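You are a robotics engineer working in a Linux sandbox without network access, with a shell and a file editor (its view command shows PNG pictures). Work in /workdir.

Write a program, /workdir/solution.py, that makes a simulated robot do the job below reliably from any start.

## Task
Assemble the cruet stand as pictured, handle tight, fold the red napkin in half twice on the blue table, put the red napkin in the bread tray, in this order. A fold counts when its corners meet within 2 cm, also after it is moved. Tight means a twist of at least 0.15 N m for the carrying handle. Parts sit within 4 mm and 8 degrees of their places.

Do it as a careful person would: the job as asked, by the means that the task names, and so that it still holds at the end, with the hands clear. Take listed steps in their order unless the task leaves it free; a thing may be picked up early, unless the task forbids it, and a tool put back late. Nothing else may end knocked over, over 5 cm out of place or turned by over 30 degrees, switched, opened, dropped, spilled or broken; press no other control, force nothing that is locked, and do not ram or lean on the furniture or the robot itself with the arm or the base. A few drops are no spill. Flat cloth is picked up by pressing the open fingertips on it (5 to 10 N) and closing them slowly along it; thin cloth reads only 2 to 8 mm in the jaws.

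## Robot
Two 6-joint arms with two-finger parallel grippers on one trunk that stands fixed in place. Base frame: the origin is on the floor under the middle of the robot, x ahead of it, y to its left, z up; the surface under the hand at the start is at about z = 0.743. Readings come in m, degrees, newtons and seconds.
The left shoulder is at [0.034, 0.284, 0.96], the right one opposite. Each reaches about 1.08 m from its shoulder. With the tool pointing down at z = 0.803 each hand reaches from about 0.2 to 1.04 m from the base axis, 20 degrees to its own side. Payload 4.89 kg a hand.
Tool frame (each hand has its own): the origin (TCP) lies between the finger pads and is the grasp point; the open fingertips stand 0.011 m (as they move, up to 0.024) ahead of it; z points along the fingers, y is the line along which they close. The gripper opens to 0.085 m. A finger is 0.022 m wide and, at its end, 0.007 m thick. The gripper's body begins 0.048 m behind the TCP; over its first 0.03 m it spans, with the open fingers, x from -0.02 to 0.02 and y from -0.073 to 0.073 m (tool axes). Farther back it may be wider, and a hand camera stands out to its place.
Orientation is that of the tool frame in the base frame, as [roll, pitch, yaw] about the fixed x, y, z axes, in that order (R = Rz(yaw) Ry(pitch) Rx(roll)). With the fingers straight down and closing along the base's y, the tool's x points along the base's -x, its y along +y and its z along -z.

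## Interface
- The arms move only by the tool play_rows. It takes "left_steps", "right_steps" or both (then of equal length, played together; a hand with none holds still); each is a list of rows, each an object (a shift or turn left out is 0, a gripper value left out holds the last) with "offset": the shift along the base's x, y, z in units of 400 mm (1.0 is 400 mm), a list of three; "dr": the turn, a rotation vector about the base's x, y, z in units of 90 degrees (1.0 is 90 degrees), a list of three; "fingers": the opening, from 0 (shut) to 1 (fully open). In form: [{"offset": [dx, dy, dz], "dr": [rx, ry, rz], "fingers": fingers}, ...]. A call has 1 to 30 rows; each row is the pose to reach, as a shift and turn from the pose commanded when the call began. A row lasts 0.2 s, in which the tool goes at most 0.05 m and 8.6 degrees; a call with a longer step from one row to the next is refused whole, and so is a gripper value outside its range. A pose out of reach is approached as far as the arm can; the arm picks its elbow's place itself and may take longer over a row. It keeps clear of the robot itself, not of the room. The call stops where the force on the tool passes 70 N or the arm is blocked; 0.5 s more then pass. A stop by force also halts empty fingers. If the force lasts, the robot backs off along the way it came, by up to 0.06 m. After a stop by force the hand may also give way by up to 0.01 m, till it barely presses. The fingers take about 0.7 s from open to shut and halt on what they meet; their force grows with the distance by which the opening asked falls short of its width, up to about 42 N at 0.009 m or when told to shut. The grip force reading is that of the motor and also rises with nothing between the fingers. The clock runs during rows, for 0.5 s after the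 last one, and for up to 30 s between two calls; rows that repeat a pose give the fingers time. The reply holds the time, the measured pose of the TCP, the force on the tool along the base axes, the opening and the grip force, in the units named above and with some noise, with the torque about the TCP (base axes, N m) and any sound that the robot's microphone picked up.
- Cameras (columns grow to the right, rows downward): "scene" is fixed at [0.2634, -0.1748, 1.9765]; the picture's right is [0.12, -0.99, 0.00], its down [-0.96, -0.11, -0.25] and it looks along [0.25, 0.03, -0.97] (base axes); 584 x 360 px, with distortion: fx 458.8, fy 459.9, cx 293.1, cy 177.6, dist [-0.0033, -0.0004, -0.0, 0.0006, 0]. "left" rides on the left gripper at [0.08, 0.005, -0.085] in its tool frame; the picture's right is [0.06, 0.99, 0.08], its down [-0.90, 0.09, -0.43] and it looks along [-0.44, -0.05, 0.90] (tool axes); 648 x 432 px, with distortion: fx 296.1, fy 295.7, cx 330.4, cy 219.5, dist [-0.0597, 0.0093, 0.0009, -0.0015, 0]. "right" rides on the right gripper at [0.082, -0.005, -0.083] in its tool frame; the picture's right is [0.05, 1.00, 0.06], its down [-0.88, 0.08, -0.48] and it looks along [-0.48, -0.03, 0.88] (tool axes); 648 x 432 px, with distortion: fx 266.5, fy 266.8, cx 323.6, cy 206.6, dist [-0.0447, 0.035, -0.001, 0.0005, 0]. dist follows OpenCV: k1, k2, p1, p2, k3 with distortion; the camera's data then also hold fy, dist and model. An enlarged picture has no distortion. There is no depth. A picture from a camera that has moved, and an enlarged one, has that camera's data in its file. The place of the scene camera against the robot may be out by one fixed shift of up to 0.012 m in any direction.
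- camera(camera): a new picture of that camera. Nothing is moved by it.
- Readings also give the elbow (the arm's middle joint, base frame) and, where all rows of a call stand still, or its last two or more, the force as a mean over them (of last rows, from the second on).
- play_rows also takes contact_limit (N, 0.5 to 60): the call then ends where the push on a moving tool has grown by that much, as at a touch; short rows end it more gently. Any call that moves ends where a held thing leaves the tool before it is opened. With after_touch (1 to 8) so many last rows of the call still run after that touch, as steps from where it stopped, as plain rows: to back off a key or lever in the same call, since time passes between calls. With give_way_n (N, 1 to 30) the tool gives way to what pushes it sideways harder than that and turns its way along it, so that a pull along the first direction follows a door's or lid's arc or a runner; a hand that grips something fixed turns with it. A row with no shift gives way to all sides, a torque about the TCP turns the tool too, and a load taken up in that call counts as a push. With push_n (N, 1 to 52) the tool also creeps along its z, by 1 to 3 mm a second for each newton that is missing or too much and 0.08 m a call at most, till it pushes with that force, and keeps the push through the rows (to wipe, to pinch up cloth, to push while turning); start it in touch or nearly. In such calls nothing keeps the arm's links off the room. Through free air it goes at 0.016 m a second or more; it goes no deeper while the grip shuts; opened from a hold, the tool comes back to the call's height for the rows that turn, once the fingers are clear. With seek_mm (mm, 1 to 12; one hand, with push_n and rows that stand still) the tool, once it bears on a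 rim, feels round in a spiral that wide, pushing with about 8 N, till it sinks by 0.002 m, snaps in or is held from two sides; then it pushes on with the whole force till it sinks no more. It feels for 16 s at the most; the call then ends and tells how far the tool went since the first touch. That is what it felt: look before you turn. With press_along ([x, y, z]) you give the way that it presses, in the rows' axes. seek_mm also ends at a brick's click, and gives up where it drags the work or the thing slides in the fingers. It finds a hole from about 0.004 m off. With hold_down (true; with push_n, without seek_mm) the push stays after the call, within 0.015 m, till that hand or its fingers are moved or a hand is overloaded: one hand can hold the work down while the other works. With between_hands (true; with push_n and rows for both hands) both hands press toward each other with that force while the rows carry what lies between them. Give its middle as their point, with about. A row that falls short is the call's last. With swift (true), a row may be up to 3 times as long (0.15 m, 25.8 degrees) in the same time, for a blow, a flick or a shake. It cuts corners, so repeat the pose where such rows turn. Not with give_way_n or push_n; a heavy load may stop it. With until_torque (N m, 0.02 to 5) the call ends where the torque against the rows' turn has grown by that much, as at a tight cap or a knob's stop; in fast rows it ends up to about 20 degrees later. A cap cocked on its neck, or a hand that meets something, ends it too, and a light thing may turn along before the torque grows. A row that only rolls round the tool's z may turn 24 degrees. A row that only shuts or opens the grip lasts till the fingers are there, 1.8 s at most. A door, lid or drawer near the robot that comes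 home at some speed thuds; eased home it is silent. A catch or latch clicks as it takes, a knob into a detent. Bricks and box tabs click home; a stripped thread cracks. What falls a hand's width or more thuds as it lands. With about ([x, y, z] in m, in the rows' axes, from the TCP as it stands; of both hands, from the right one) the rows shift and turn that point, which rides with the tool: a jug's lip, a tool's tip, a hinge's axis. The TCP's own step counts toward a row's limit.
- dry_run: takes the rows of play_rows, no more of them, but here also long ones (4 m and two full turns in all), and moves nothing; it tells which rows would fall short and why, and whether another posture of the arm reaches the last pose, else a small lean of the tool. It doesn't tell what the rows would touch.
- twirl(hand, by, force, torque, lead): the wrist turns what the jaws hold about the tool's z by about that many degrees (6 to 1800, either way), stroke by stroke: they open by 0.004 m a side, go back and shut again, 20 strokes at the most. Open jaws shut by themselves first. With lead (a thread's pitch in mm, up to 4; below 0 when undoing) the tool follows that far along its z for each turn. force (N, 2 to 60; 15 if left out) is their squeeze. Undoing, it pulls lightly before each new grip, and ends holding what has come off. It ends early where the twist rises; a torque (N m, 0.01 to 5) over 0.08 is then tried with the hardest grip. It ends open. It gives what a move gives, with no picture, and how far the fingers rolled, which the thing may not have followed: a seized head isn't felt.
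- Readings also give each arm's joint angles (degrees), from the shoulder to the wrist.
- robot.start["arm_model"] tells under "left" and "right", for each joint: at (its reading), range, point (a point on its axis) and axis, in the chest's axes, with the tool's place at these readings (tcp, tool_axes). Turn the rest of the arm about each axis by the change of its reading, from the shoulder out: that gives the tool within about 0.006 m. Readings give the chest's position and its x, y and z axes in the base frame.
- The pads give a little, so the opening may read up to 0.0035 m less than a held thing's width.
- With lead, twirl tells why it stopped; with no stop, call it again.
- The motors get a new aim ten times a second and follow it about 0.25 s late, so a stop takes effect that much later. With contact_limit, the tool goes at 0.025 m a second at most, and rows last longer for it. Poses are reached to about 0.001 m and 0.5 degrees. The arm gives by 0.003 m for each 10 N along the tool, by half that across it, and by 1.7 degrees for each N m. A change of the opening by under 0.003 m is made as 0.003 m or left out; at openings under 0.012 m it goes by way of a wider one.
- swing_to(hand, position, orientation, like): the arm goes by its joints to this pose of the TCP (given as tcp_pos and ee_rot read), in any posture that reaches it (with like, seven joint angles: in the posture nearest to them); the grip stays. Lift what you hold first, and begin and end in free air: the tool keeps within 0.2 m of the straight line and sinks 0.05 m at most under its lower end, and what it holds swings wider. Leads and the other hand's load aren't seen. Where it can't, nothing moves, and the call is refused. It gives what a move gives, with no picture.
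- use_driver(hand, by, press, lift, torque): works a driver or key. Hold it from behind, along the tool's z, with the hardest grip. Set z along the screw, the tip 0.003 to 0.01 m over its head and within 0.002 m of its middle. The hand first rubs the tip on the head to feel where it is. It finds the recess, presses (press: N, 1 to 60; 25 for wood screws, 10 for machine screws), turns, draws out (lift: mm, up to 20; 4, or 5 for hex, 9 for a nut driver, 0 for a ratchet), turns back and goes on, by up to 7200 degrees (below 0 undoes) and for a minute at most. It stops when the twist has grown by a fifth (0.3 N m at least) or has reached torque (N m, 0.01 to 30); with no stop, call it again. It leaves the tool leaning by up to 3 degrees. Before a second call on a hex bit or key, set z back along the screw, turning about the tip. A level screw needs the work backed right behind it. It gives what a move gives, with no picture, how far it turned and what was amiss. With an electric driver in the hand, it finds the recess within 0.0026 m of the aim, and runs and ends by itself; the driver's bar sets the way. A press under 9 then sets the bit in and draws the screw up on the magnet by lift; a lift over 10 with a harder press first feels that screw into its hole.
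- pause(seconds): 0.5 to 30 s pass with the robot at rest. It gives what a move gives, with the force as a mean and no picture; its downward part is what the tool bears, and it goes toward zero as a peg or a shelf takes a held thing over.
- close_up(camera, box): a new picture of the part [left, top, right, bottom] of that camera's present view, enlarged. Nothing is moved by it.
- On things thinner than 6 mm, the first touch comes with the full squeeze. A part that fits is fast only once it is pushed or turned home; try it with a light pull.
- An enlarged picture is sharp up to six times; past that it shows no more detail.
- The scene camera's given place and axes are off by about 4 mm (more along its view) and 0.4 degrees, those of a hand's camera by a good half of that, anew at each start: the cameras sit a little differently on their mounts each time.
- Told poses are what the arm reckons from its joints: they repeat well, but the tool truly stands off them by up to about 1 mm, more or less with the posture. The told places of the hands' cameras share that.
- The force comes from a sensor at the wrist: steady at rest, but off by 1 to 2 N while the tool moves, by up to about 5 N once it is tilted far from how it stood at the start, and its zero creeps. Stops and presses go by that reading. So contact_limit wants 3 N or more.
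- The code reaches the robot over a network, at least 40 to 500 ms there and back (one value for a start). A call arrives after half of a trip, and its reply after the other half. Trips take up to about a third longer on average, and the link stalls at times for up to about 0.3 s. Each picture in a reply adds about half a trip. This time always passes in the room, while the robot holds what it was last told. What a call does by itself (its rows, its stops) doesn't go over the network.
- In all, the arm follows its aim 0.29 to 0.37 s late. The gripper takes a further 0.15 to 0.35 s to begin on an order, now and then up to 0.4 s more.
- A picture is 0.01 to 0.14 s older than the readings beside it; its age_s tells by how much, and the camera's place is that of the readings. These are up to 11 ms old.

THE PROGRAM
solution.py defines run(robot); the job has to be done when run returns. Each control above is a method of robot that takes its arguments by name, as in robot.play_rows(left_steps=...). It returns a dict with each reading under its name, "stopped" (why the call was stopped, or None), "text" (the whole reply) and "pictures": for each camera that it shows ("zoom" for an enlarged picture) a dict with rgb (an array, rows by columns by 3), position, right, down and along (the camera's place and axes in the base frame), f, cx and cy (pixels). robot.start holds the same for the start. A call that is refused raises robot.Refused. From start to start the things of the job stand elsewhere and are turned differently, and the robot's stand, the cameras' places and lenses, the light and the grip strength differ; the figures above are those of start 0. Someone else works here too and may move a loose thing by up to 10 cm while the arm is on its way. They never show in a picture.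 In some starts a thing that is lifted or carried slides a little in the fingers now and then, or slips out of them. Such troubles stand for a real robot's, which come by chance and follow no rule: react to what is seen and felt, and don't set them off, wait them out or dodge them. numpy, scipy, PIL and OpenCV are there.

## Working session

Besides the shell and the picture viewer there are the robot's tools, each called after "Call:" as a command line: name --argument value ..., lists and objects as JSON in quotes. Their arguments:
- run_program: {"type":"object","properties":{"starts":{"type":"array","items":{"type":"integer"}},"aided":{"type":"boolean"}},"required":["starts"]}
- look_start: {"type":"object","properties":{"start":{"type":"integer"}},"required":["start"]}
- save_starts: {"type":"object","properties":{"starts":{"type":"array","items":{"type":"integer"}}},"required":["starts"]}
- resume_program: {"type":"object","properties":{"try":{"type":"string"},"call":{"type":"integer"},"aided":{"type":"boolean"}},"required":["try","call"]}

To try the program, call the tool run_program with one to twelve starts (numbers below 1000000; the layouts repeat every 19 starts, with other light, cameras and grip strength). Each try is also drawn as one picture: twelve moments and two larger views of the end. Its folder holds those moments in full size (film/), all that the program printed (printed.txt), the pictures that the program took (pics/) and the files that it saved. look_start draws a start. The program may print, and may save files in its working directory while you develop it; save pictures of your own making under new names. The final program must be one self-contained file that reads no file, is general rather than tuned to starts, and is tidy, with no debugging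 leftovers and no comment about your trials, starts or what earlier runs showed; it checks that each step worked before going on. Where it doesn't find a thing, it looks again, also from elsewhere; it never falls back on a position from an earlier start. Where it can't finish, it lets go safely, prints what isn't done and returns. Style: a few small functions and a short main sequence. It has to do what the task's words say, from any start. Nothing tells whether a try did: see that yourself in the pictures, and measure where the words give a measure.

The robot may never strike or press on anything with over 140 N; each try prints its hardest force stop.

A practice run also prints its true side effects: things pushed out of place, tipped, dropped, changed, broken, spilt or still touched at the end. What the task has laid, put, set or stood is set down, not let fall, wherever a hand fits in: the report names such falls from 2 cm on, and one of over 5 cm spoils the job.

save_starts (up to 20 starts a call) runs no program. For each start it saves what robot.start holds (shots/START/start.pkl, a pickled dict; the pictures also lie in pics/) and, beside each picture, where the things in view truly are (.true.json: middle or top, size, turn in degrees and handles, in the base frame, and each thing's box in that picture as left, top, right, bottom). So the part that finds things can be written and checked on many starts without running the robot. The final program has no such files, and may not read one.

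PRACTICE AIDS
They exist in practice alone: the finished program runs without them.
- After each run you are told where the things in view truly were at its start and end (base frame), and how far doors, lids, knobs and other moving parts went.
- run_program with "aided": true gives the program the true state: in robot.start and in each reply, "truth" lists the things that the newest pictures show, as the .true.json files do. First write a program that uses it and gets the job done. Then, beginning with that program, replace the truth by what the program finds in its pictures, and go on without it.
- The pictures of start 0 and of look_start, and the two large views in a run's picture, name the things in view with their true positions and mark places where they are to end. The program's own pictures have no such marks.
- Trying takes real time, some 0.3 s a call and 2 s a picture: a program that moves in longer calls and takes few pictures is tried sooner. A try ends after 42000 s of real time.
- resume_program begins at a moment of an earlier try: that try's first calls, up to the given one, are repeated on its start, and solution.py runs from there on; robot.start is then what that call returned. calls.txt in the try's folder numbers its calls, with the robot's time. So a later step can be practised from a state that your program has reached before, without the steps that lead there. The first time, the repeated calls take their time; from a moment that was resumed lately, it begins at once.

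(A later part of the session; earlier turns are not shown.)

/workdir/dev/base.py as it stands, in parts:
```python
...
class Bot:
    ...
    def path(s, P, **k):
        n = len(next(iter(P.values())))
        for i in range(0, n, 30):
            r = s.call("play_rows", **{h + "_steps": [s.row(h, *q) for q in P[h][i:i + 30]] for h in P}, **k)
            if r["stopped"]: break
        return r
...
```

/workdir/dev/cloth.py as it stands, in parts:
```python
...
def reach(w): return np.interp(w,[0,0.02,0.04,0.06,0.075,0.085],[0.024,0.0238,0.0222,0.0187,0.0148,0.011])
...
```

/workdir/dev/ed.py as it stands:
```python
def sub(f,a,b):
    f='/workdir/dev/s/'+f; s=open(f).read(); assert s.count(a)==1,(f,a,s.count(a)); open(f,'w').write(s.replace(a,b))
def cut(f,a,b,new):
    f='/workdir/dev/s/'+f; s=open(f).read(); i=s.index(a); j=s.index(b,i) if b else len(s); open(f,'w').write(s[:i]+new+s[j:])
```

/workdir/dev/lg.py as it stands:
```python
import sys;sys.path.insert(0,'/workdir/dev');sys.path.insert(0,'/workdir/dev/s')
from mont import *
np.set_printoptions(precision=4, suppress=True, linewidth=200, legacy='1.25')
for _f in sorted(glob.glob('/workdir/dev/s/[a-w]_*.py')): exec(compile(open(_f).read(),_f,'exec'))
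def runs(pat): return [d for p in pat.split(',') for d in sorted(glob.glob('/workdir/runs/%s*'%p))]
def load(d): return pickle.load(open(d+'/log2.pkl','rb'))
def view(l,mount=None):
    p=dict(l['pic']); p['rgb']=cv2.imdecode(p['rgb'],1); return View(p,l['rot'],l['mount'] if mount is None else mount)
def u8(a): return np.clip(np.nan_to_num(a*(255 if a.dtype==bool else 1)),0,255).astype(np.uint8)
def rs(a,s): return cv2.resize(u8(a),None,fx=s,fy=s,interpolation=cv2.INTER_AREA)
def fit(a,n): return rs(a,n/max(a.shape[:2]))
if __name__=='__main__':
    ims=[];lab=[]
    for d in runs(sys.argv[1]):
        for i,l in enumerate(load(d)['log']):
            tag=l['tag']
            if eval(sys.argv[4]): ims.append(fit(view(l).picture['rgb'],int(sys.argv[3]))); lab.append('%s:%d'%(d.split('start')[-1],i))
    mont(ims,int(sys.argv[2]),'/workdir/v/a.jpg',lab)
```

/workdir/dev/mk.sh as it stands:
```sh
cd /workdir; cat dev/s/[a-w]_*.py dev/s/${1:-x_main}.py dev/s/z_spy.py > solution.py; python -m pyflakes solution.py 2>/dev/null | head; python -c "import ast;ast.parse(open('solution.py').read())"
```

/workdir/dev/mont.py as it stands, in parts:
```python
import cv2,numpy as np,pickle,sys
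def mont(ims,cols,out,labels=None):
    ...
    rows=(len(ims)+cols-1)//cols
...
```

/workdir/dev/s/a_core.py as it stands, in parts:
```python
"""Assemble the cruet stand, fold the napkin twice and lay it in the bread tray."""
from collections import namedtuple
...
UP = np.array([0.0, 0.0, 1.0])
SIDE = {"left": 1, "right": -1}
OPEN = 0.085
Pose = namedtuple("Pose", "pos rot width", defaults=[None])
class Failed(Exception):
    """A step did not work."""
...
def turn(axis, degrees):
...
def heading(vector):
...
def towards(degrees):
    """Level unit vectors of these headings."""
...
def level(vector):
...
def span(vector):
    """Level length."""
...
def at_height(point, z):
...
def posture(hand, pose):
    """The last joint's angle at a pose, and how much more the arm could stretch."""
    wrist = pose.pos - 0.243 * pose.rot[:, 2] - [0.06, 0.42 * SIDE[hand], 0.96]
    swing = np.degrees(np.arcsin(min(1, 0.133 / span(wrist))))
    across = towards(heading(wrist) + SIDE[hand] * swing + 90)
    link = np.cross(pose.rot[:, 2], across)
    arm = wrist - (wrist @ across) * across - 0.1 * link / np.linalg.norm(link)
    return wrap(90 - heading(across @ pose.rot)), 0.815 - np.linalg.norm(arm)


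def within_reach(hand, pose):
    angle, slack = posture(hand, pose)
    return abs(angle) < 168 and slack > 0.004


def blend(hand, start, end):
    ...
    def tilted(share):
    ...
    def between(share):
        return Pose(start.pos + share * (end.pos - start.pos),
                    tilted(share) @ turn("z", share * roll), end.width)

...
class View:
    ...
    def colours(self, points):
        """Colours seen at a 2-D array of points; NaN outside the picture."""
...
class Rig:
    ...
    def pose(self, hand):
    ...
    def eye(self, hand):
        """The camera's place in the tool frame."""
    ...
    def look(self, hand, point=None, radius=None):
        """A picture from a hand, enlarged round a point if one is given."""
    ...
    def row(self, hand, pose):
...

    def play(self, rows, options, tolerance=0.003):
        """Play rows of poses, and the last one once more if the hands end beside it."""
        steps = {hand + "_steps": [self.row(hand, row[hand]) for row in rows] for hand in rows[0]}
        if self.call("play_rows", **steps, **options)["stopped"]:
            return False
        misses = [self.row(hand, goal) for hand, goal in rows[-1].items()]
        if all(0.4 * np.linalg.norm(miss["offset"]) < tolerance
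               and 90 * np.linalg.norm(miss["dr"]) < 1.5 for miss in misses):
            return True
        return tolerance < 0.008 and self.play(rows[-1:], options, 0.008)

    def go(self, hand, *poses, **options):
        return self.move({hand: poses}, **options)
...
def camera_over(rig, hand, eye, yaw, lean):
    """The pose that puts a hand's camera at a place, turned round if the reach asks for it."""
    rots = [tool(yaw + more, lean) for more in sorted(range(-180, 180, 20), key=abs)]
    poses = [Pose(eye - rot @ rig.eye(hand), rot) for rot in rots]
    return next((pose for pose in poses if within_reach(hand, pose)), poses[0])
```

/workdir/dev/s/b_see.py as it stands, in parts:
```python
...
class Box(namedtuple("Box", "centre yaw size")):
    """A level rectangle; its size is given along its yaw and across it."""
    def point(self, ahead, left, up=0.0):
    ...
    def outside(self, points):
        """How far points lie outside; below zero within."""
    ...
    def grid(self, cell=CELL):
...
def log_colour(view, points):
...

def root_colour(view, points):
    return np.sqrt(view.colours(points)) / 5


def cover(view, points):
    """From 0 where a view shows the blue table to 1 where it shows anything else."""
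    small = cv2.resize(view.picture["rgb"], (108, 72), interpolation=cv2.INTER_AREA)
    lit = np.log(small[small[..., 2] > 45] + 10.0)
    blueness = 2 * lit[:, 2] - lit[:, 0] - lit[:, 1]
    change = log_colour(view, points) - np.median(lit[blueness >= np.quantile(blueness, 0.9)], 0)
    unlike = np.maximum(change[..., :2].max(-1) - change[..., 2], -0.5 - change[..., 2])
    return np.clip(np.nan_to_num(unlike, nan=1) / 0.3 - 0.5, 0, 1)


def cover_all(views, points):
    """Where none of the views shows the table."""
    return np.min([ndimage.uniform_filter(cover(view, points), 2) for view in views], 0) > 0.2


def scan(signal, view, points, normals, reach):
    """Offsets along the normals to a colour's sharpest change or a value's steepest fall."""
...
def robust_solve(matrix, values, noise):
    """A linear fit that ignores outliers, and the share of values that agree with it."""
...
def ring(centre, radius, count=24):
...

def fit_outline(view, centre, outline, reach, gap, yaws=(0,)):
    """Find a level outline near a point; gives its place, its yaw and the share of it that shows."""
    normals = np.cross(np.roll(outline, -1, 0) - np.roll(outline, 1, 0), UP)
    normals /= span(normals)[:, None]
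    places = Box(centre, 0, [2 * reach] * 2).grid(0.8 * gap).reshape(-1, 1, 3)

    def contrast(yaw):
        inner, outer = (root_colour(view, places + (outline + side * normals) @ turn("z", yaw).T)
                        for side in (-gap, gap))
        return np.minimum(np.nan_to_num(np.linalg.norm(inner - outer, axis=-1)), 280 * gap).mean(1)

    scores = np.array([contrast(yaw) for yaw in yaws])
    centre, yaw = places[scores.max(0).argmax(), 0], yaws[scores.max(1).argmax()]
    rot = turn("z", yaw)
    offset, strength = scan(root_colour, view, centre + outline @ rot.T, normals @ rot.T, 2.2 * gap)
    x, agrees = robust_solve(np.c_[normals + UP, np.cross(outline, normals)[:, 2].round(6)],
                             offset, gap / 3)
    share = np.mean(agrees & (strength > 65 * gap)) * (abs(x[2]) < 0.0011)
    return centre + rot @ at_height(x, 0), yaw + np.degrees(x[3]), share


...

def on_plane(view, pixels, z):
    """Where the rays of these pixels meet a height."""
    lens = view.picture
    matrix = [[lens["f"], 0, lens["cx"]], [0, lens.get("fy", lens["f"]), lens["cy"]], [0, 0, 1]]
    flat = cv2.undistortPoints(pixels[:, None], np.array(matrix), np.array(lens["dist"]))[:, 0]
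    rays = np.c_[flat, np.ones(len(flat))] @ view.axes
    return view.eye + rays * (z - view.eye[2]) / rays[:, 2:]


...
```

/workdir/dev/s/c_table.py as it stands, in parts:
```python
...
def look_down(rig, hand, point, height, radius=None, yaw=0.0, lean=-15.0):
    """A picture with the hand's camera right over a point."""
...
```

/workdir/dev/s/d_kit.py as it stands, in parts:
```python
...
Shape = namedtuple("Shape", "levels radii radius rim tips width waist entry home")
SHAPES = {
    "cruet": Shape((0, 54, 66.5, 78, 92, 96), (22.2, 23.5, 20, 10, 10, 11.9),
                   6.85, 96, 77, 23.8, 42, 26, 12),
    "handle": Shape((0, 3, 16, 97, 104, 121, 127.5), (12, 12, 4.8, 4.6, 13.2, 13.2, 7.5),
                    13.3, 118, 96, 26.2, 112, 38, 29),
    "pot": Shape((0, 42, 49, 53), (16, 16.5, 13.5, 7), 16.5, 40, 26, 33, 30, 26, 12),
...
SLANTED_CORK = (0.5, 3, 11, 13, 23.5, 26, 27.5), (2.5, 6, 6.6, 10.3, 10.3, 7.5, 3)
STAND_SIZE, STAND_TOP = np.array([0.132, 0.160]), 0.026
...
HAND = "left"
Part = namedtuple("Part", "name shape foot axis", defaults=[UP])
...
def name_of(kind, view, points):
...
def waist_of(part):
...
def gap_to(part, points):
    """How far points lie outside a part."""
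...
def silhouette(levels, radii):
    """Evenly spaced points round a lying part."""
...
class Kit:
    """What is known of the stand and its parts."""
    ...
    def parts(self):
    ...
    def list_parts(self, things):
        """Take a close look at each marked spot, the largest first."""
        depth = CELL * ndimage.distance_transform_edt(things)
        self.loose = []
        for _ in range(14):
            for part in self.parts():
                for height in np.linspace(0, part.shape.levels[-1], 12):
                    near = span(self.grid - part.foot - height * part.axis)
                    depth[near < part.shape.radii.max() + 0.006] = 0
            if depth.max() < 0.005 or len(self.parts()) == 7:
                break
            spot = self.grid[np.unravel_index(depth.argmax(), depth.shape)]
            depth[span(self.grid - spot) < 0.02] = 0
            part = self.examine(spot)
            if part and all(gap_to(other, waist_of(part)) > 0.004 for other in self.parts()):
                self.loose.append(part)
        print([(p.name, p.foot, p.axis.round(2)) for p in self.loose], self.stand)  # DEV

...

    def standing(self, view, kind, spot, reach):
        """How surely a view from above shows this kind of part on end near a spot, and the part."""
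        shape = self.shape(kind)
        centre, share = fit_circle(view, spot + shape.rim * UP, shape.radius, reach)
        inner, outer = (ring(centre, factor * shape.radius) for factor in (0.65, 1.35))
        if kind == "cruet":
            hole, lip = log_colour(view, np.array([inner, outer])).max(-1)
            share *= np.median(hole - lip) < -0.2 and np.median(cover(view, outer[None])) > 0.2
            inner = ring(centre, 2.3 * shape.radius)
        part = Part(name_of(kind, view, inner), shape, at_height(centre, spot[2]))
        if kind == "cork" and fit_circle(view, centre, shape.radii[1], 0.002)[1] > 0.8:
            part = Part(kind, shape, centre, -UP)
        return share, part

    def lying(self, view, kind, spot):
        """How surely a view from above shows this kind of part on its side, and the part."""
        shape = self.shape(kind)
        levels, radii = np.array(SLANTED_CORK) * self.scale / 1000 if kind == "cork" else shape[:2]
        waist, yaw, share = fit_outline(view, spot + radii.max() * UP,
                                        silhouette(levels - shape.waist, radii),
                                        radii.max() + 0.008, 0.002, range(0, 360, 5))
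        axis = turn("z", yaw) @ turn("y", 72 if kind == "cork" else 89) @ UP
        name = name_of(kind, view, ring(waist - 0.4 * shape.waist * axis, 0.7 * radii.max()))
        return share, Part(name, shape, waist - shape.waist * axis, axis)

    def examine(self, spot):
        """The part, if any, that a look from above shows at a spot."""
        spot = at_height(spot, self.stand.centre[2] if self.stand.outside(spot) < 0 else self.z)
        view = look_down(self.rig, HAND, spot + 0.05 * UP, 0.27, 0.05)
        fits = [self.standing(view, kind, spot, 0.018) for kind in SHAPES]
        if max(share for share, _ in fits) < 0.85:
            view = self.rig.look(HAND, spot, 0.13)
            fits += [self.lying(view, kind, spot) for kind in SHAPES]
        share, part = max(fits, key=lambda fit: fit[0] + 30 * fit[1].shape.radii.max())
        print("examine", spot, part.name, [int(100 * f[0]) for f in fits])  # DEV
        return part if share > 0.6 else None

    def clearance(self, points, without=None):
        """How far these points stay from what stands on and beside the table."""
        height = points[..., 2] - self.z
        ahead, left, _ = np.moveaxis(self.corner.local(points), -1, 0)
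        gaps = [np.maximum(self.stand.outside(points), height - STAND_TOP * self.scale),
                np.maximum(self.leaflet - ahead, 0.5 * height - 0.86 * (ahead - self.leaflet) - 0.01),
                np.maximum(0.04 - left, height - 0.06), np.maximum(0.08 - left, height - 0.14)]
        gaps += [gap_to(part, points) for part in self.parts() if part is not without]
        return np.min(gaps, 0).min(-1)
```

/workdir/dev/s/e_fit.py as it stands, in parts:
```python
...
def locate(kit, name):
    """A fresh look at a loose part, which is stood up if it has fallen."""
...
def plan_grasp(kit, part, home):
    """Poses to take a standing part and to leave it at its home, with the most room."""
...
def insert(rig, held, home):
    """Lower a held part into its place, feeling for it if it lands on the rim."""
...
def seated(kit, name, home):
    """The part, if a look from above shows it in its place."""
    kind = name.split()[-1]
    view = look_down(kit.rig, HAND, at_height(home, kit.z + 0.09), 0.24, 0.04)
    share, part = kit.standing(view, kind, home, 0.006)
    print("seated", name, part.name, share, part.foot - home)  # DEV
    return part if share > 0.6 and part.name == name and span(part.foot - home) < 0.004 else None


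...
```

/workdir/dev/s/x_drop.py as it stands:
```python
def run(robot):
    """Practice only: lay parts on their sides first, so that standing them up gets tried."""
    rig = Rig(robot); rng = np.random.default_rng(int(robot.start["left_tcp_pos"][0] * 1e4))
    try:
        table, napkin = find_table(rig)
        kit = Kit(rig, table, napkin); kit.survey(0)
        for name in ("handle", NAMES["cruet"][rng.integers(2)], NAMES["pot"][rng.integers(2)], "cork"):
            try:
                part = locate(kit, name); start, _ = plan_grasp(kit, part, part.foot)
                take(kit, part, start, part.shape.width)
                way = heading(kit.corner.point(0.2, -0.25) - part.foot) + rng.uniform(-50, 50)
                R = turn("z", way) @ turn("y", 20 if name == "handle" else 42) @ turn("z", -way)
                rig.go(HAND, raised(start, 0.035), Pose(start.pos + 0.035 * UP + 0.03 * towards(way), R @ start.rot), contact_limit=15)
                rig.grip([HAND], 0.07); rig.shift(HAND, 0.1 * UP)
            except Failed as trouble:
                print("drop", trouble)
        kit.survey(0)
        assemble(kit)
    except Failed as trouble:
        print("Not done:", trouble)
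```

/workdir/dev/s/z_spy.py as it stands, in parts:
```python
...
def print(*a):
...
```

View /workdir/v/a.jpg

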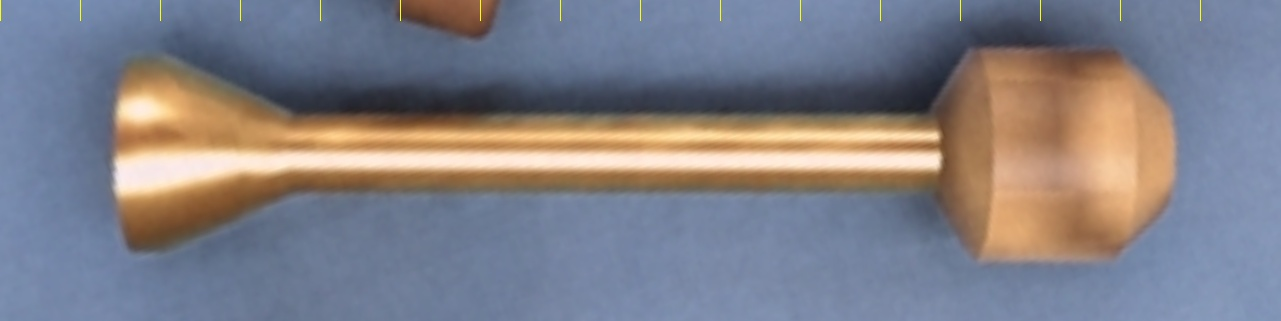

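```bash
cd /workdir && python - <<'E'
import sys; sys.path.insert(0,'dev')
from ed import *
sub('d_kit.py','Shape((0, 3, 16, 97, 104, 121, 127.5), (12, 12, 4.8, 4.6, 13.2, 13.2, 7.5),','Shape((0, 4, 20, 98, 104, 122, 128), (12.2, 12.2, 4.7, 4.7, 13.2, 13.2, 6.5),')
cut('b_see.py','def fit_outline','def on_plane','''def fit_outline(signal, view, centre, outline, reach, gap, yaws=(0,)):
    """Find a level outline near a point; gives its place, its yaw and the share of it that shows."""
    normals = np.cross(np.roll(outline, -1, 0) - np.roll(outline, 1, 0), UP)
    normals /= span(normals)[:, None]
    places = Box(centre, 0, [2 * reach] * 2).grid(0.8 * gap).reshape(-1, 1, 3)

    def contrast(yaw):
        inner, outer = (signal(view, places + (outline + side * normals) @ turn("z", yaw).T)
                        for side in (-gap, gap))
        return np.minimum(np.nan_to_num(np.linalg.norm(inner - outer, axis=-1)), 280 * gap).mean(1)

    scores = np.array([contrast(yaw) for yaw in yaws])
    centre, yaw = places[scores.max(0).argmax(), 0], yaws[scores.max(1).argmax()]
    matrix = np.c_[normals + UP, np.cross(outline, normals)[:, 2].round(6)]
    for _ in range(2):
        rot = turn("z", yaw)
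        offset, strength = scan(signal, view, centre + outline @ rot.T, normals @ rot.T, 2.2 * gap)
        x, agrees = robust_solve(matrix, offset, gap / 3)
        centre, yaw = centre + rot @ at_height(x, 0), yaw + np.degrees(x[3])
    return centre, yaw, np.mean(agrees & (strength > 0.06)) * (abs(x[2]) < 1.2 * gap)


def fit_circle(view, centre, radius, reach):
    return fit_outline(root_colour, view, centre, ring(0, radius, 48), reach, 0.0009)[::2]


''')
sub('b_see.py','def cover_all(','''def cover_and_colour(view, points):
    return np.dstack([cover(view, points), 0.6 * root_colour(view, points)])


def cover_all(''')
cut('d_kit.py','    def standing(','    def clearance','''    def standing(self, view, kind, spot, reach):
        """How surely a view from above shows this kind of part on end near a spot, and the part."""
        shape = self.shape(kind)
        centre, share = fit_circle(view, spot + shape.rim * UP, shape.radius, reach)
        top = log_colour(view, ring(centre, np.linspace(0, 0.005, 9)[:, None, None])).max(-1)
        body = ring(centre, 0.67 * shape.radii.max())
        if kind == "cruet":
            lip = ring(centre, 1.35 * shape.radius)[None]
            share *= np.median(log_colour(view, lip).max(-1)) - np.median(top) > 0.2
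        elif kind == "pot":
            share *= 1.1 * (np.median(top) - np.quantile(top, 0.03) > 0.3)
        share *= np.median(cover(view, body[None])) > 0.2
        if kind == "cork" and fit_circle(view, centre, shape.radii[1], 0.002)[1] > 0.8:
            return share, Part(kind, shape, centre, -UP)
        return share, Part(name_of(kind, view, body), shape, at_height(centre, spot[2]))

    def lying(self, view, kind, spot):
        """How surely a view from above shows this kind of part on its side, and the part."""
        shape = self.shape(kind)
        levels, radii = np.array(SLANTED_CORK) * self.scale / 1000 if kind == "cork" else shape[:2]
        waist, yaw, share = fit_outline(cover_and_colour, view, spot + radii.max() * UP,
                                        silhouette(levels - shape.waist, radii),
                                        radii.max() + 0.008, 0.002, range(0, 360, 4))
        axis = turn("z", yaw) @ turn("y", 75 if kind == "cork" else 89.5) @ UP
        name = name_of(kind, view, ring(waist - 0.5 * shape.waist * axis, 0.6 * radii.max()))
        return share + 2 * levels[-1], Part(name, shape, waist - shape.waist * axis, axis)

    def examine(self, spot):
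        """The part, if any, that a look from above shows at a spot."""
        spot = at_height(spot, self.stand.centre[2] if self.stand.outside(spot) < 0 else self.z)
        try:
            view = look_down(self.rig, HAND, spot + 0.05 * UP, 0.27, 0.05)
        except Failed:
            return None
        fits = [self.standing(view, kind, spot, 0.018) for kind in SHAPES]
        if max(share for share, _ in fits) < 0.85:
            view = self.rig.look(HAND, spot, 0.13)
            fits += [self.lying(view, kind, spot) for kind in SHAPES]
        share, part = max(fits, key=lambda fit: fit[0] + 10 * fit[1].shape.radii.max())
        print("examine", spot, part.name, [int(100 * f[0]) for f in fits])  # DEV
        return part if share > 0.72 else None

''')
sub('e_fit.py','''    return part if share > 0.6 and part.name == name and span(part.foot - home) < 0.004 else None''','''    right = part.name == name and part.axis[2] == 1 and span(part.foot - home) < 0.004
    return part if share > 0.65 and right else None''')
cut('a_core.py','        misses = [self.row','    def go(','''        misses = [self.row(hand, goal) for hand, goal in rows[-1].items()]
        miss = max(np.linalg.norm([m["offset"], m["dr"]], axis=1) @ [0.4, 0.2] for m in misses)
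        if tolerance < 0.008 and tolerance < miss < 0.018:
            return self.play(rows[-1:], options, 0.008)
        return miss < tolerance

''')
sub('a_core.py','tolerance=0.003','tolerance=0.004')
sub('a_core.py','''    poses = [Pose(eye - rot @ rig.eye(hand), rot) for rot in rots]
    return next((pose for pose in poses if within_reach(hand, pose)), poses[0])''','''    for pose in (Pose(eye - rot @ rig.eye(hand), rot) for rot in rots):
        if within_reach(hand, pose, 0.015):
            return pose
    raise Failed("a view is out of reach")''')
sub('a_core.py','''def within_reach(hand, pose):
    angle, slack = posture(hand, pose)
    return abs(angle) < 168 and slack > 0.004''','''def within_reach(hand, pose, margin=0.004):
    angle, slack = posture(hand, pose)
    return abs(angle) < 168 and slack > margin


def drawn_in(hand, pose):
    """A pose on the way, drawn toward the shoulder if it lies beyond the arm's reach."""
    lack = max(0.002 - posture(hand, pose)[1], 0)
    return pose._replace(pos=pose.pos + 1.1 * lack * level(SHOULDER[hand] - pose.pos))''')
sub('a_core.py','''OPEN = 0.085''','''SHOULDER = {hand: np.array([0.06, 0.42 * side, 0.96]) for hand, side in SIDE.items()}
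OPEN = 0.085''')
sub('a_core.py','- [0.06, 0.42 * SIDE[hand], 0.96]','- SHOULDER[hand]')
sub('a_core.py','''        return Pose(start.pos + share * (end.pos - start.pos),
                    tilted(share) @ turn("z", share * roll), end.width)''','''        return drawn_in(hand, Pose(start.pos + share * (end.pos - start.pos),
                                   tilted(share) @ turn("z", share * roll), end.width))''')
sub('d_kit.py','''            if part and all(gap_to(other, waist_of(part)) > 0.004 for other in self.parts()):
                self.loose.append(part)''','''            if part and all(gap_to(other, waist_of(part)) > 0.004 for other in self.parts()):
                self.loose = [other for other in self.loose if gap_to(part, waist_of(other)) > 0]
                self.loose.append(part)''')
E
cat > dev/t11.py <<'E'
from lg import *
import lg,time
# replay every examine of these runs; print wrong or fallen ones
n=0
for d in runs(sys.argv[1]):
    L=load(d)['log']; seen=set()
    for i,l in enumerate(L):
        if not l['tag'].endswith('examine/look_down'): continue
        T=l['truth']; sp=l['args'][0]
        near=sorted([(span(sp-t['centre'])-(t['size'][2]/2 if t['tilt']>30 else 0.02),k,t['tilt'],t['centre']) for k in T for t in T[k] if any(w in k for w in ('l cruet','r cruet','t pot','a pot','cork','handle'))])[0]
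        key=(tuple(np.round(sp/0.02)),near[1],tuple(near[3]))
        if key in seen: continue
        seen.add(key); v=view(l); v2=view(L[i+1]) if i+1<len(L) and L[i+1]['tag'].endswith('examine') else v
        lg.look_down=lambda *a:v
        class R: look=lambda *a:v2
        k=Kit(R,Box(np.array([0.7,0,sp[2]-0.05]),0,np.array([0.6,1.0])),None); k.scale=T['cruet stand'][0]['size'][0]/0.16; k.stand=Box(np.array([2,2,2.]),0,STAND_SIZE)
        o=[]; _p=print; lg.print=lambda *a:o.append(a); p=k.examine(sp); n+=1
        good=(p is not None and p.name in near[1] and near[0]<0.003 and (p.axis[2]<1)==(near[2]>30)) or (p is None and near[0]>0)
        if not good or near[2]>30 and near[0]<0 or p and max(o[0][3])<90: _p(d[-2:],i,'ok ' if good else 'BAD',near[1][:5],near[2],int(1000*near[0]),p and p.name,o[0][3])
_p(n)
E
python dev/t11.py 027,028_start39,028_start41 > v/o1.txt & python dev/t11.py 028_start42,028_start45 > v/o2.txt; wait; cat v/o1.txt v/o2.txt
```

```text
38 43 ok  vineg 90 -27 vinegar cruet [0, 35, 0, 37, 98, 60, 83, 61]
38 46 BAD vineg 90 -29 salt pot [0, 50, 0, 45, 74, 54, 83, 47]
38 47 ok  vineg 90 -38 vinegar cruet [0, 35, 0, 33, 95, 48, 74, 64]
38 48 ok  cork  64 -7 cork [0, 0, 0, 58, 45, 48, 43, 95]
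38 50 ok  vineg 90 -29 vinegar cruet [0, 45, 0, 18, 95, 24, 86, 53]
38 51 ok  vineg 90 -11 vinegar cruet [0, 47, 0, 58, 103, 62, 82, 60]
38 53 BAD vineg 90 -8 paprika pot [0, 41, 0, 54, 18, 48, 74, 63]
44 32 ok  oil c 0 -19 oil cruet [87, 56, 57, 37]
44 49 ok  papri 90 -21 paprika pot [0, 35, 0, 50, 53, 27, 108, 57]
44 50 ok  papri 90 -14 paprika pot [0, 39, 0, 56, 45, 27, 108, 65]
44 61 ok  papri 90 -22 paprika pot [0, 39, 0, 43, 48, 56, 108, 54]
44 62 ok  papri 90 -13 paprika pot [0, 45, 0, 43, 53, 49, 101, 5]
44 66 ok  papri 90 -1 paprika pot [0, 31, 0, 50, 64, 53, 109, 60]
49 22 ok  papri 0 -18 paprika pot [0, 0, 89, 45]
39 22 ok  oil c 0 -18 oil cruet [87, 41, 41, 29]
39 23 ok  papri 0 -18 paprika pot [0, 0, 73, 54, 37, 42, 47, 58]
39 45 ok  carry 89 -12 handle [0, 29, 0, 52, 50, 117, 49, 60]
39 47 ok  cork  180 -10 cork [0, 0, 0, 100]
39 49 ok  carry 89 -8 handle [0, 0, 0, 39, 46, 87, 32, 72]
41 43 BAD carry 75 -7 None [0, 0, 0, 41, 46, 69, 45, 71]
41 46 ok  carry 75 -13 handle [0, 58, 0, 35, 66, 97, 68, 63]
41 48 ok  cork  180 -8 cork [0, 50, 0, 89]
41 67 ok  carry 75 -1 handle [0, 0, 0, 41, 44, 79, 41, 77]
41 69 ok  carry 89 -16 handle [0, 0, 0, 50, 47, 96, 51, 54]
41 81 ok  carry 89 -13 handle [0, 43, 0, 54, 39, 100, 46, 58]
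41 110 ok  papri 0 -19 paprika pot [0, 54, 77, 41, 44, 38, 45, 60]
41 111 BAD vineg 0 9 vinegar cruet [54, 60, 38, 52, 78, 72, 51, 74]
41 113 BAD oil c 0 12 oil cruet [0, 37, 0, 37, 74, 55, 54, 58]
41 128 BAD vineg 0 9 vinegar cruet [58, 47, 57, 47, 78, 74, 60, 64]
41 130 BAD oil c 0 10 oil cruet [0, 39, 0, 45, 74, 55, 62, 49]
41 180 BAD carry 0 8 vinegar cruet [58, 45, 0, 43, 74, 69, 62, 66]
88
42 22 ok  papri 0 -17 paprika pot [0, 0, 87, 43]
42 40 ok  vineg 90 -30 vinegar cruet [0, 33, 0, 37, 101, 53, 56, 51]
42 42 ok  papri 0 -19 paprika pot [0, 0, 87, 41]
42 45 ok  cork  64 -9 cork [0, 31, 20, 52, 20, 61, 64, 96]
42 52 ok  carry 90 -13 handle [0, 0, 0, 41, 67, 95, 72, 57]
42 105 ok  carry 90 -27 handle [0, 58, 59, 39, 76, 100, 75, 58]
42 149 BAD vineg 90 47 cork [0, 37, 0, 35, 54, 50, 56, 74]
45 22 ok  papri 0 -19 paprika pot [0, 45, 73, 52, 44, 58, 55, 54]
45 42 ok  papri 90 -23 paprika pot [0, 52, 0, 27, 59, 63, 106, 70]
45 45 ok  carry 89 -16 handle [0, 33, 0, 37, 50, 96, 59, 63]
45 49 BAD carry 89 -29 cork [0, 27, 0, 45, 48, 66, 34, 84]
45 51 ok  carry 89 -8 handle [0, 35, 0, 41, 50, 83, 41, 68]
45 53 ok  carry 89 -37 handle [0, 41, 0, 35, 45, 102, 11, 46]
45 55 ok  carry 89 -29 handle [0, 41, 29, 43, 56, 77, 42, 70]
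45 57 BAD carry 89 -57 None [0, 37, 0, 31, 47, 69, 38, 63]
45 59 BAD carry 89 -55 None [0, 41, 38, 47, 50, 58, 42, 55]
45 84 BAD carry 89 -45 None [0, 25, 38, 39, 52, 65, 41, 49]
40
```

```bash
cd /workdir && cat > dev/t12.py <<'E'
from lg import *
R={}
def both(v,p): return np.dstack([cover(v,p),root_colour(v,p)])
for d in runs('027,028'):
    L=load(d)['log']
    for l in L[20:29]:
        if not l['tag'].endswith('survey/list_parts/examine/look_down') and not l['tag'].endswith('survey/examine/look_down'): continue
        T=l['truth']; sp=l['args'][0]; s=T['cruet stand'][0]['size'][0]/160; v=view(l)
        for k in T:
            for t in T[k]:
                for kind in ('pot','cork','handle'):
                    if kind in k and span(sp-t['centre'])<0.01:
                        o=[]
                        for sig in (root_colour,cover_and_colour):
                            c,_,sh=fit_outline(sig,v,sp+(SHAPES[kind].rim*s-0.05)*UP,ring(0,SHAPES[kind].radius*s,48),0.01,0.0009); o+=[sh,1000*span(c-t['centre'])]
                        R.setdefault(k,[]).append(o)
for k,v in R.items(): print(k,np.min(v,0).round(2),np.mean(v,0).round(2))
E
python dev/t12.py
```

```text
salt pot [1.   0.39 1.   0.32] [1.   0.67 1.   0.66]
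paprika pot [0.67 0.53 1.   0.42] [0.85 0.92 1.   0.79]
cork stopper [1.   0.16 1.   0.14] [1.   0.85 1.   0.86]
carrying handle [1.   0.58 1.   0.58] [1.   0.97 1.   0.97]
```

```bash
cd /workdir && python - <<'E'
import sys; sys.path.insert(0,'dev')
from ed import *
sub('b_see.py','def fit_outline(signal, view,','def fit_outline(view,')
sub('b_see.py','''        inner, outer = (signal(view, places + (outline + side * normals) @ turn("z", yaw).T)''','''        inner, outer = (looks(view, places + (outline + side * normals) @ turn("z", yaw).T)''')
sub('b_see.py','scan(signal, view, centre + outline','scan(looks, view, centre + outline')
sub('b_see.py','fit_outline(root_colour, view,','fit_outline(view,')
sub('b_see.py','strength > 0.06','strength > 0.04')
cut('b_see.py','def root_colour','def cover(','')
cut('b_see.py','def cover_and_colour','def cover_all','''def looks(view, points):
    """Colours, with the most weight on whether they are the table's."""
    return np.dstack([cover(view, points), 0.12 * np.sqrt(view.colours(points))])


''')
sub('d_kit.py','fit_outline(cover_and_colour, view,','fit_outline(view,')
sub('d_kit.py','share + 2 * levels[-1], Part','share + 2 * levels[-1] - 0.13, Part')
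sub('x_drop.py','20 if name == "handle" else 42','20 if name == "handle" else 55')
sub('x_drop.py','start.pos + 0.035 * UP + 0.03','start.pos + 0.04 * UP + 0.02')
sub('x_drop.py','way = heading(kit.corner.point(0.2, -0.25) - part.foot) + rng.uniform(-50, 50)','way = heading(kit.corner.point(0.15, -0.2) - part.foot) + rng.uniform(-40, 40)')
sub('x_drop.py','''part = locate(kit, name); start, _ = plan_grasp(kit, part, part.foot)''','''part = locate(kit, name); start, _ = plan_grasp(kit, part, part.foot); lo = start.pos - part.foot - 0.02 * UP''')
sub('x_drop.py','Pose(start.pos + 0.04 * UP + 0.02 * towards(way), R','Pose(start.pos - lo + R @ lo + 0.04 * UP, R')
E
python dev/t11.py 027,028_start39,028_start41 > v/o1.txt & python dev/t11.py 028_start42,028_start45 > v/o2.txt; wait; cat v/o1.txt v/o2.txt | grep -v None | grep "BAD\| 0 -"; sh dev/mk.sh x_drop
```

```text
38 46 BAD vineg 90 -29 salt pot [0, 43, 0, 50, 63, 43, 73, 34]
44 32 ok  oil c 0 -19 oil cruet [87, 60, 0, 25]
39 22 ok  oil c 0 -18 oil cruet [87, 43, 36, 25]
41 48 BAD cork  180 -8 cork [0, 0, 0, 89]
41 130 BAD oil c 0 10 oil cruet [0, 43, 0, 33, 72, 47, 52, 44]
```

Call:
run_program --starts '[39,41,42,45]' --aided true

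```text
start 39: the program ran to its end; ended at 689 s after 351 calls; force stops 0; side effects: none; picture: runs/029_start39/film.png
truly, at the start (base frame, m): cruet stand middle [0.857, 0.208, 0.753], turned -96.0 degrees; oil cruet middle [0.894, 0.345, 0.782], turned 122.0 degrees; vinegar cruet middle [0.723, 0.259, 0.782], turned 52.0 degrees; salt pot middle [0.661, 0.138, 0.761], turned 50.0 degrees; paprika pot middle [0.645, 0.358, 0.761], turned -146.0 degrees; cork stopper middle [0.733, 0.132, 0.746], turned 115.0 degrees; cork stopper middle [0.585, 0.222, 0.746], turned -66.0 degrees; carrying handle middle [0.817, 0.378, 0.798], turned -111.0 degrees; red napkin middle [0.766, -0.105, 0.735], its own corners [[0.603, 0.066, 0.735], [0.597, -0.256, 0.735], [0.92, -0.269, 0.735], [0.926, 0.054, 0.735]], 100% lying open; blue table top [0.85, -0.074, 0.735], turned -92.0 degrees; bread tray inside top [0.709, -0.395, 0.74], turned -107.0 degrees; bread tray middle [0.709, -0.395, 0.747], turned -107.0 degrees
truly, at the end (base frame, m): cruet stand middle [0.857, 0.208, 0.753], turned -96.0 degrees; oil cruet middle [0.818, 0.367, 0.758], turned 80.0 degrees; vinegar cruet middle [0.721, 0.254, 0.782], turned 55.0 degrees; salt pot middle [0.663, 0.148, 0.761], turned 18.0 degrees; paprika pot middle [0.645, 0.358, 0.761], turned -146.0 degrees; cork stopper middle [0.733, 0.132, 0.746], turned 115.0 degrees; cork stopper middle [0.613, 0.222, 0.746], turned -120.0 degrees; carrying handle middle [0.684, 0.468, 0.748], turned 120.0 degrees; red napkin middle [0.766, -0.105, 0.735], its own corners [[0.603, 0.066, 0.735], [0.597, -0.256, 0.735], [0.92, -0.269, 0.735], [0.926, 0.054, 0.735]], 100% lying open; blue table top [0.85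, -0.074, 0.735], turned -92.0 degrees; bread tray inside top [0.709, -0.395, 0.74], turned -107.0 degrees; red tape gun middle [0.727, 0.619, 0.764], turned 23.0 degrees; tumbler middle [0.885, 0.543, 0.781], turned -119.0 degrees; bread tray middle [0.709, -0.395, 0.747], turned -107.0 degrees; address book middle [1.041, 0.617, 0.741], turned -105.0 degrees
Trying again: the handle is not found
Trying again: the handle is not found
Trying again: the handle is no longer where it was
Trying again: the handle is no longer where it was
Trying again: the handle is no longer where it was
Not done: the handle is no longer where it was

start 41: the program ran to its end; ended at 687 s after 342 calls; force stops 0; side effects: none; picture: runs/029_start41/film.png
truly, at the start (base frame, m): cruet stand middle [0.766, 0.242, 0.765], turned -93.0 degrees; oil cruet middle [0.637, 0.208, 0.795], turned -175.0 degrees; vinegar cruet middle [0.552, 0.315, 0.795], turned -93.0 degrees; salt pot middle [0.508, 0.183, 0.773], turned -155.0 degrees; paprika pot middle [0.619, 0.441, 0.773], turned -171.0 degrees; cork stopper middle [0.474, 0.315, 0.758], turned 163.0 degrees; cork stopper middle [0.543, 0.399, 0.758], turned 164.0 degrees; carrying handle middle [0.72, 0.397, 0.811], turned -141.0 degrees; red napkin middle [0.681, -0.067, 0.747], its own corners [[0.509, 0.095, 0.747], [0.521, -0.228, 0.747], [0.844, -0.222, 0.747], [0.832, 0.101, 0.747]], 100% lying open; blue table top [0.76, -0.032, 0.746], turned -89.0 degrees; bread tray inside top [0.745, -0.386, 0.751], turned -66.0 degrees; craft bottle middle [0.514, 0.587, 0.802], turned 176.0 degrees; red tape gun middle [0.602, 0.654, 0.775], turned -26.0 degrees; tumbler middle [0.768, 0.667, 0.792],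 turned -23.0 degrees; bread tray middle [0.745, -0.386, 0.758], turned -66.0 degrees
truly, at the end (base frame, m): cruet stand middle [0.767, 0.242, 0.765], turned -96.0 degrees; oil cruet middle [0.804, 0.282, 0.807], turned -125.0 degrees; vinegar cruet middle [0.795, 0.195, 0.807], turned -96.0 degrees; salt pot middle [0.734, 0.291, 0.785], turned -159.0 degrees; paprika pot middle [0.724, 0.202, 0.785], turned -171.0 degrees; cork stopper middle [0.795, 0.195, 0.856], turned -48.0 degrees; cork stopper middle [0.804, 0.282, 0.856], turned 164.0 degrees; carrying handle middle [0.767, 0.242, 0.837], turned 164.0 degrees; red napkin middle [0.681, -0.067, 0.747], its own corners [[0.509, 0.095, 0.747], [0.521, -0.228, 0.747], [0.844, -0.222, 0.747], [0.832, 0.101, 0.747]], 100% lying open; blue table top [0.76, -0.032, 0.746], turned -89.0 degrees; bread tray inside top [0.745, -0.386, 0.751], turned -66.0 degrees; cruet leaflet middle [0.957, 0.239, 0.883], turned -89.0 degrees; bread tray middle [0.745, -0.386, 0.758], turned -66.0 degrees
truly, parts that move: brown carton right wall turns from 90 (shut) to 0 (open) degrees: 2 at the start, 2 to 2 on the way, 2 at the end; brown carton right bottom flap turns from 90 (shut) to 0 (open) degrees: -0 at the start, -0 to -0 on the way, -0 at the end

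start 42: the program ran to its end; ended at 655 s after 344 calls; force stops 0; side effects: parcel gun is still touched; picture: runs/029_start42/film.png
truly, at the start (base frame, m): cruet stand middle [0.763, 0.178, 0.757], turned -92.0 degrees; oil cruet middle [0.577, 0.238, 0.787], turned -179.0 degrees; vinegar cruet middle [0.549, 0.326, 0.787], turned 145.0 degrees; salt pot middle [0.645, 0.308, 0.765], turned -119.0 degrees; paprika pot middle [0.551, 0.104, 0.765], turned -127.0 degrees; cork stopper middle [0.656, 0.172, 0.749], turned -52.0 degrees; cork stopper middle [0.622, 0.103, 0.749], turned 15.0 degrees; carrying handle middle [0.834, 0.334, 0.804], turned -87.0 degrees; red napkin middle [0.659, -0.136, 0.737], its own corners [[0.499, 0.037, 0.737], [0.488, -0.285, 0.737], [0.811, -0.302, 0.737], [0.821, 0.021, 0.737]], 100% lying open; blue table top [0.747, -0.099, 0.737], turned -93.0 degrees; bread tray inside top [0.629, -0.435, 0.742], turned -106.0 degrees; bread tray middle [0.629, -0.435, 0.749], turned -106.0 degrees
truly, at the end (base frame, m): cruet stand middle [0.763, 0.178, 0.757], turned -92.0 degrees; oil cruet middle [0.577, 0.238, 0.787], turned -179.0 degrees; vinegar cruet middle [0.496, 0.285, 0.762], turned 155.0 degrees; salt pot middle [0.645, 0.308, 0.765], turned -119.0 degrees; paprika pot middle [0.588, 0.064, 0.754], turned -106.0 degrees; cork stopper middle [0.656, 0.172, 0.749], turned -52.0 degrees; cork stopper middle [0.627, 0.101, 0.749], turned -129.0 degrees; carrying handle middle [0.692, 0.45, 0.751], turned -73.0 degrees; red napkin middle [0.659, -0.136, 0.737], its own corners [[0.498, 0.038, 0.737], [0.488, -0.285, 0.738], [0.811, -0.302, 0.737], [0.821, 0.021, 0.737]], 100% lying open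; blue table top [0.747, -0.099, 0.737], turned -93.0 degrees; bread tray inside top [0.629, -0.435, 0.742], turned -106.0 degrees; red tape gun middle [0.707, 0.513, 0.766], turned 22.0 degrees; tumbler middle [0.587, 0.599, 0.783], turned 125.0 degrees; tumbler middle [0.859, 0.609, 0.783], turned -61.0 degrees; bread tray middle [0.629, -0.435, 0.749], turned -106.0 degrees; brown carton back top flap middle [0.657, 0.79, 0.748], turned to 0.0 degrees (shut 90.0, open 0.0)
truly, parts that move: brown carton back top flap turns from 90 (shut) to 0 (open) degrees: 0 at the start, 0 to 0 on the way, 0 at the end; brown carton right top flap turns from 90 (shut) to 0 (open) degrees: -0 at the start, -0 to -0 on the way, -0 at the end
Trying again: the way to the handle is blocked
Trying again: the way to the handle is blocked
Trying again: the way to the handle is blocked
Trying again: the way to the handle is blocked
Trying again: the way to the handle is blocked
Not done: the way to the handle is blocked

start 45: the program ran to its end; ended at 840 s after 343 calls; force stops 0; side effects: cruet salt is still touched; picture: runs/029_start45/film.png
truly, at the start (base frame, m): cruet stand middle [0.879, 0.213, 0.77], turned -95.0 degrees; oil cruet middle [0.639, 0.426, 0.802], turned 56.0 degrees; vinegar cruet middle [0.648, 0.195, 0.802], turned -62.0 degrees; salt pot middle [0.686, 0.3, 0.779], turned 144.0 degrees; paprika pot middle [0.71, 0.382, 0.779], turned 122.0 degrees; cork stopper middle [0.809, 0.386, 0.762], turned -115.0 degrees; cork stopper middle [0.77, 0.244, 0.762], turned 107.0 degrees; carrying handle middle [0.859, 0.344, 0.819], turned -97.0 degrees; red napkin middle [0.798, -0.083, 0.75], its own corners [[0.628, 0.081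, 0.75], [0.635, -0.242, 0.75], [0.959, -0.241, 0.75], [0.951, 0.082, 0.75]], 100% lying open; blue table top [0.879, -0.045, 0.75], turned -91.0 degrees; bread tray inside top [0.845, -0.403, 0.755], turned -75.0 degrees; bread tray middle [0.845, -0.403, 0.762], turned -75.0 degrees
truly, at the end (base frame, m): cruet stand middle [0.879, 0.213, 0.77], turned -95.0 degrees; oil cruet middle [0.639, 0.426, 0.802], turned 56.0 degrees; vinegar cruet middle [0.729, 0.209, 0.775], turned -83.0 degrees; salt pot middle [0.682, 0.297, 0.779], turned 144.0 degrees; paprika pot middle [0.75, 0.41, 0.768], turned 87.0 degrees; cork stopper middle [0.828, 0.493, 0.76], turned -67.0 degrees; cork stopper middle [0.77, 0.244, 0.762], turned 107.0 degrees; carrying handle middle [0.762, 0.345, 0.764], turned -91.0 degrees; red napkin middle [0.798, -0.083, 0.75], its own corners [[0.628, 0.081, 0.75], [0.635, -0.242, 0.75], [0.959, -0.241, 0.75], [0.951, 0.082, 0.75]], 100% lying open; blue table top [0.879, -0.045, 0.75], turned -91.0 degrees; bread tray inside top [0.845, -0.403, 0.755], turned -75.0 degrees; preserve jar middle [0.92, 0.614, 0.807], turned 176.0 degrees; red tape gun middle [0.777, 0.674, 0.779], turned 40.0 degrees; cruet leaflet middle [1.093, 0.182, 0.885], turned -91.0 degrees
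truly, parts that move: brown carton right top flap turns from 90 (shut) to 0 (open) degrees: -0 at the start, -0 to -0 on the way, -0 at the end; brown carton back top flap turns from 90 (shut) to 0 (open) degrees: 0 at the start, 0 to 0 on the way, 0 at the end
Trying again: the way to the handle is blocked
Trying again: the way to the handle is blocked
Trying again: the way to the handle is blocked
Trying again: the way to the handle is blocked
Trying again: the way to the handle is blocked
Not done: the way to the handle is blocked
```

```bash
cd /workdir && for s in 39 41 42 45; do echo $s; grep "stand_up" runs/029_start$s/out.txt | cut -c1-150 | head -6; done; grep -B1 -A3 stand_up runs/029_start39/out.txt | cut -c1-140 | head -8; python dev/t10.py 029_start39,029_start42,029_start45 | cut -c1-80
```

```text
39
41
[131] stand_up handle -84.5 [-0.016, -0.068, -0.001, -0.104, -0.019, -0.036, 0.015, -0.149, -0.018, 0.001]
[144] stand_up handle -74.5 [0.011, -0.017, 0.015, -0.018, -0.013, -0.007, 0.015, -0.037, -0.036, 0.001]
[204] stand_up oil cruet -84.5 [-0.001, -0.018, 0.01, -0.022, -0.012, -0.017, 0.015, -0.062, -0.017, -0.017]
[313] stand_up cork -50.0 [0.015, 0.015, 0.015, 0.015, 0.009, 0.015, 0.015, 0.006, -0.015]
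42
[91] stand_up cork -70.0 [0.009, 0.003, 0.015, -0.015, -0.014, 0.007, 0.015, -0.057, -0.037]
[138] stand_up handle -54.5 [-0.012, -1, -0.014, -1, -0.011, -1, -0.016, -1, -0.015, -1]
[178] stand_up handle -54.5 [-0.012, -1, -0.014, -1, -0.011, -1, -0.016, -1, -0.015, -1]
[218] stand_up handle -54.5 [-0.012, -1, -0.014, -1, -0.012, -1, -0.016, -1, -0.015, -1]
[258] stand_up handle -54.5 [-0.01, -1, -0.012, -1, -0.01, -1, -0.014, -1, -0.015, -1]
[301] stand_up handle -54.5 [-0.012, -1, -0.014, -1, -0.012, -1, -0.016, -1, -0.015, -1]
45
[132] stand_up handle -84.5 [-0.012, -1, -0.012, -1, -0.012, -1, -0.009, -1, -0.015, -1]
[173] stand_up handle -84.5 [-0.01, -1, -0.009, -1, -0.009, -1, -0.006, -1, -0.015, -1]
[214] stand_up handle -84.5 [-0.009, -1, -0.008, -1, -0.009, -1, -0.005, -1, -0.015, -1]
[255] stand_up handle -84.5 [-0.009, -1, -0.007, -1, -0.009, -1, -0.004, -1, -0.015, -1]
[299] stand_up handle -84.5 [-0.008, -1, -0.007, -1, -0.008, -1, -0.003, -1, -0.015, -1]
[340] stand_up handle -84.5 [-0.008, -1, -0.007, -1, -0.008, -1, -0.004, -1, -0.015, -1]
39 40 oil  90 [' oil cruet [0, 37, 0, 41, 87, 42, 60, 61]']
39 45 carr 89 [' oil cruet [0, 18, 0, 41, 48, 12, 36, 56]']
39 47 carr 89 [' handle [0, 31, 0, 35, 32, 51, 28, 53]']
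39 49 carr 89 [' handle [0, 29, 0, 54, 24, 71, 25, 61]']
39 121 carr 89 [' handle [0, 27, 0, 45, 29, 73, 24, 56]']
39 148 carr 89 [' handle [0, 31, 0, 0, 6, 85, 27, -7]']
39 160 oil  90 [' oil cruet [0, 39, 0, 39, 90, 40, 56, 54]']
39 170 carr 89 [' handle [0, 27, 0, 39, 26, 78, 33, 44]']
42 43 vine 90 [' vinegar cruet [52, 39, 0, 27, 87, 45, 51, 58]']
42 45 papr 90 [' paprika pot [0, 41, 0, 45, 46, 42, 93, 45]']
42 47 carr 89 [' handle [0, 37, 50, 62, 54, 82, 45, 50]']
42 122 vine 90 [' vinegar cruet [43, 47, 0, 43, 90, 56, 49, 50]']
42 130 carr 89 [' vinegar cruet [0, 39, 43, 52, 57, 64, -1, 58]']
45 40 vine 90 [' vinegar cruet [0, 33, 0, 33, 82, 44, 56, 50]']
45 42 papr 90 [' paprika pot [0, 45, 0, 45, 42, 41, 95, 36]']
45 46 carr 89 [' handle [0, 0, 0, 31, 42, 78, 31, 39]']
45 49 cork 64 [' oil cruet [64, 27, 0, 56, 37, 49, 43, 77]']
45 104 papr 90 [' paprika pot [0, 41, 0, 50, 42, 49, 95, 47]']
```

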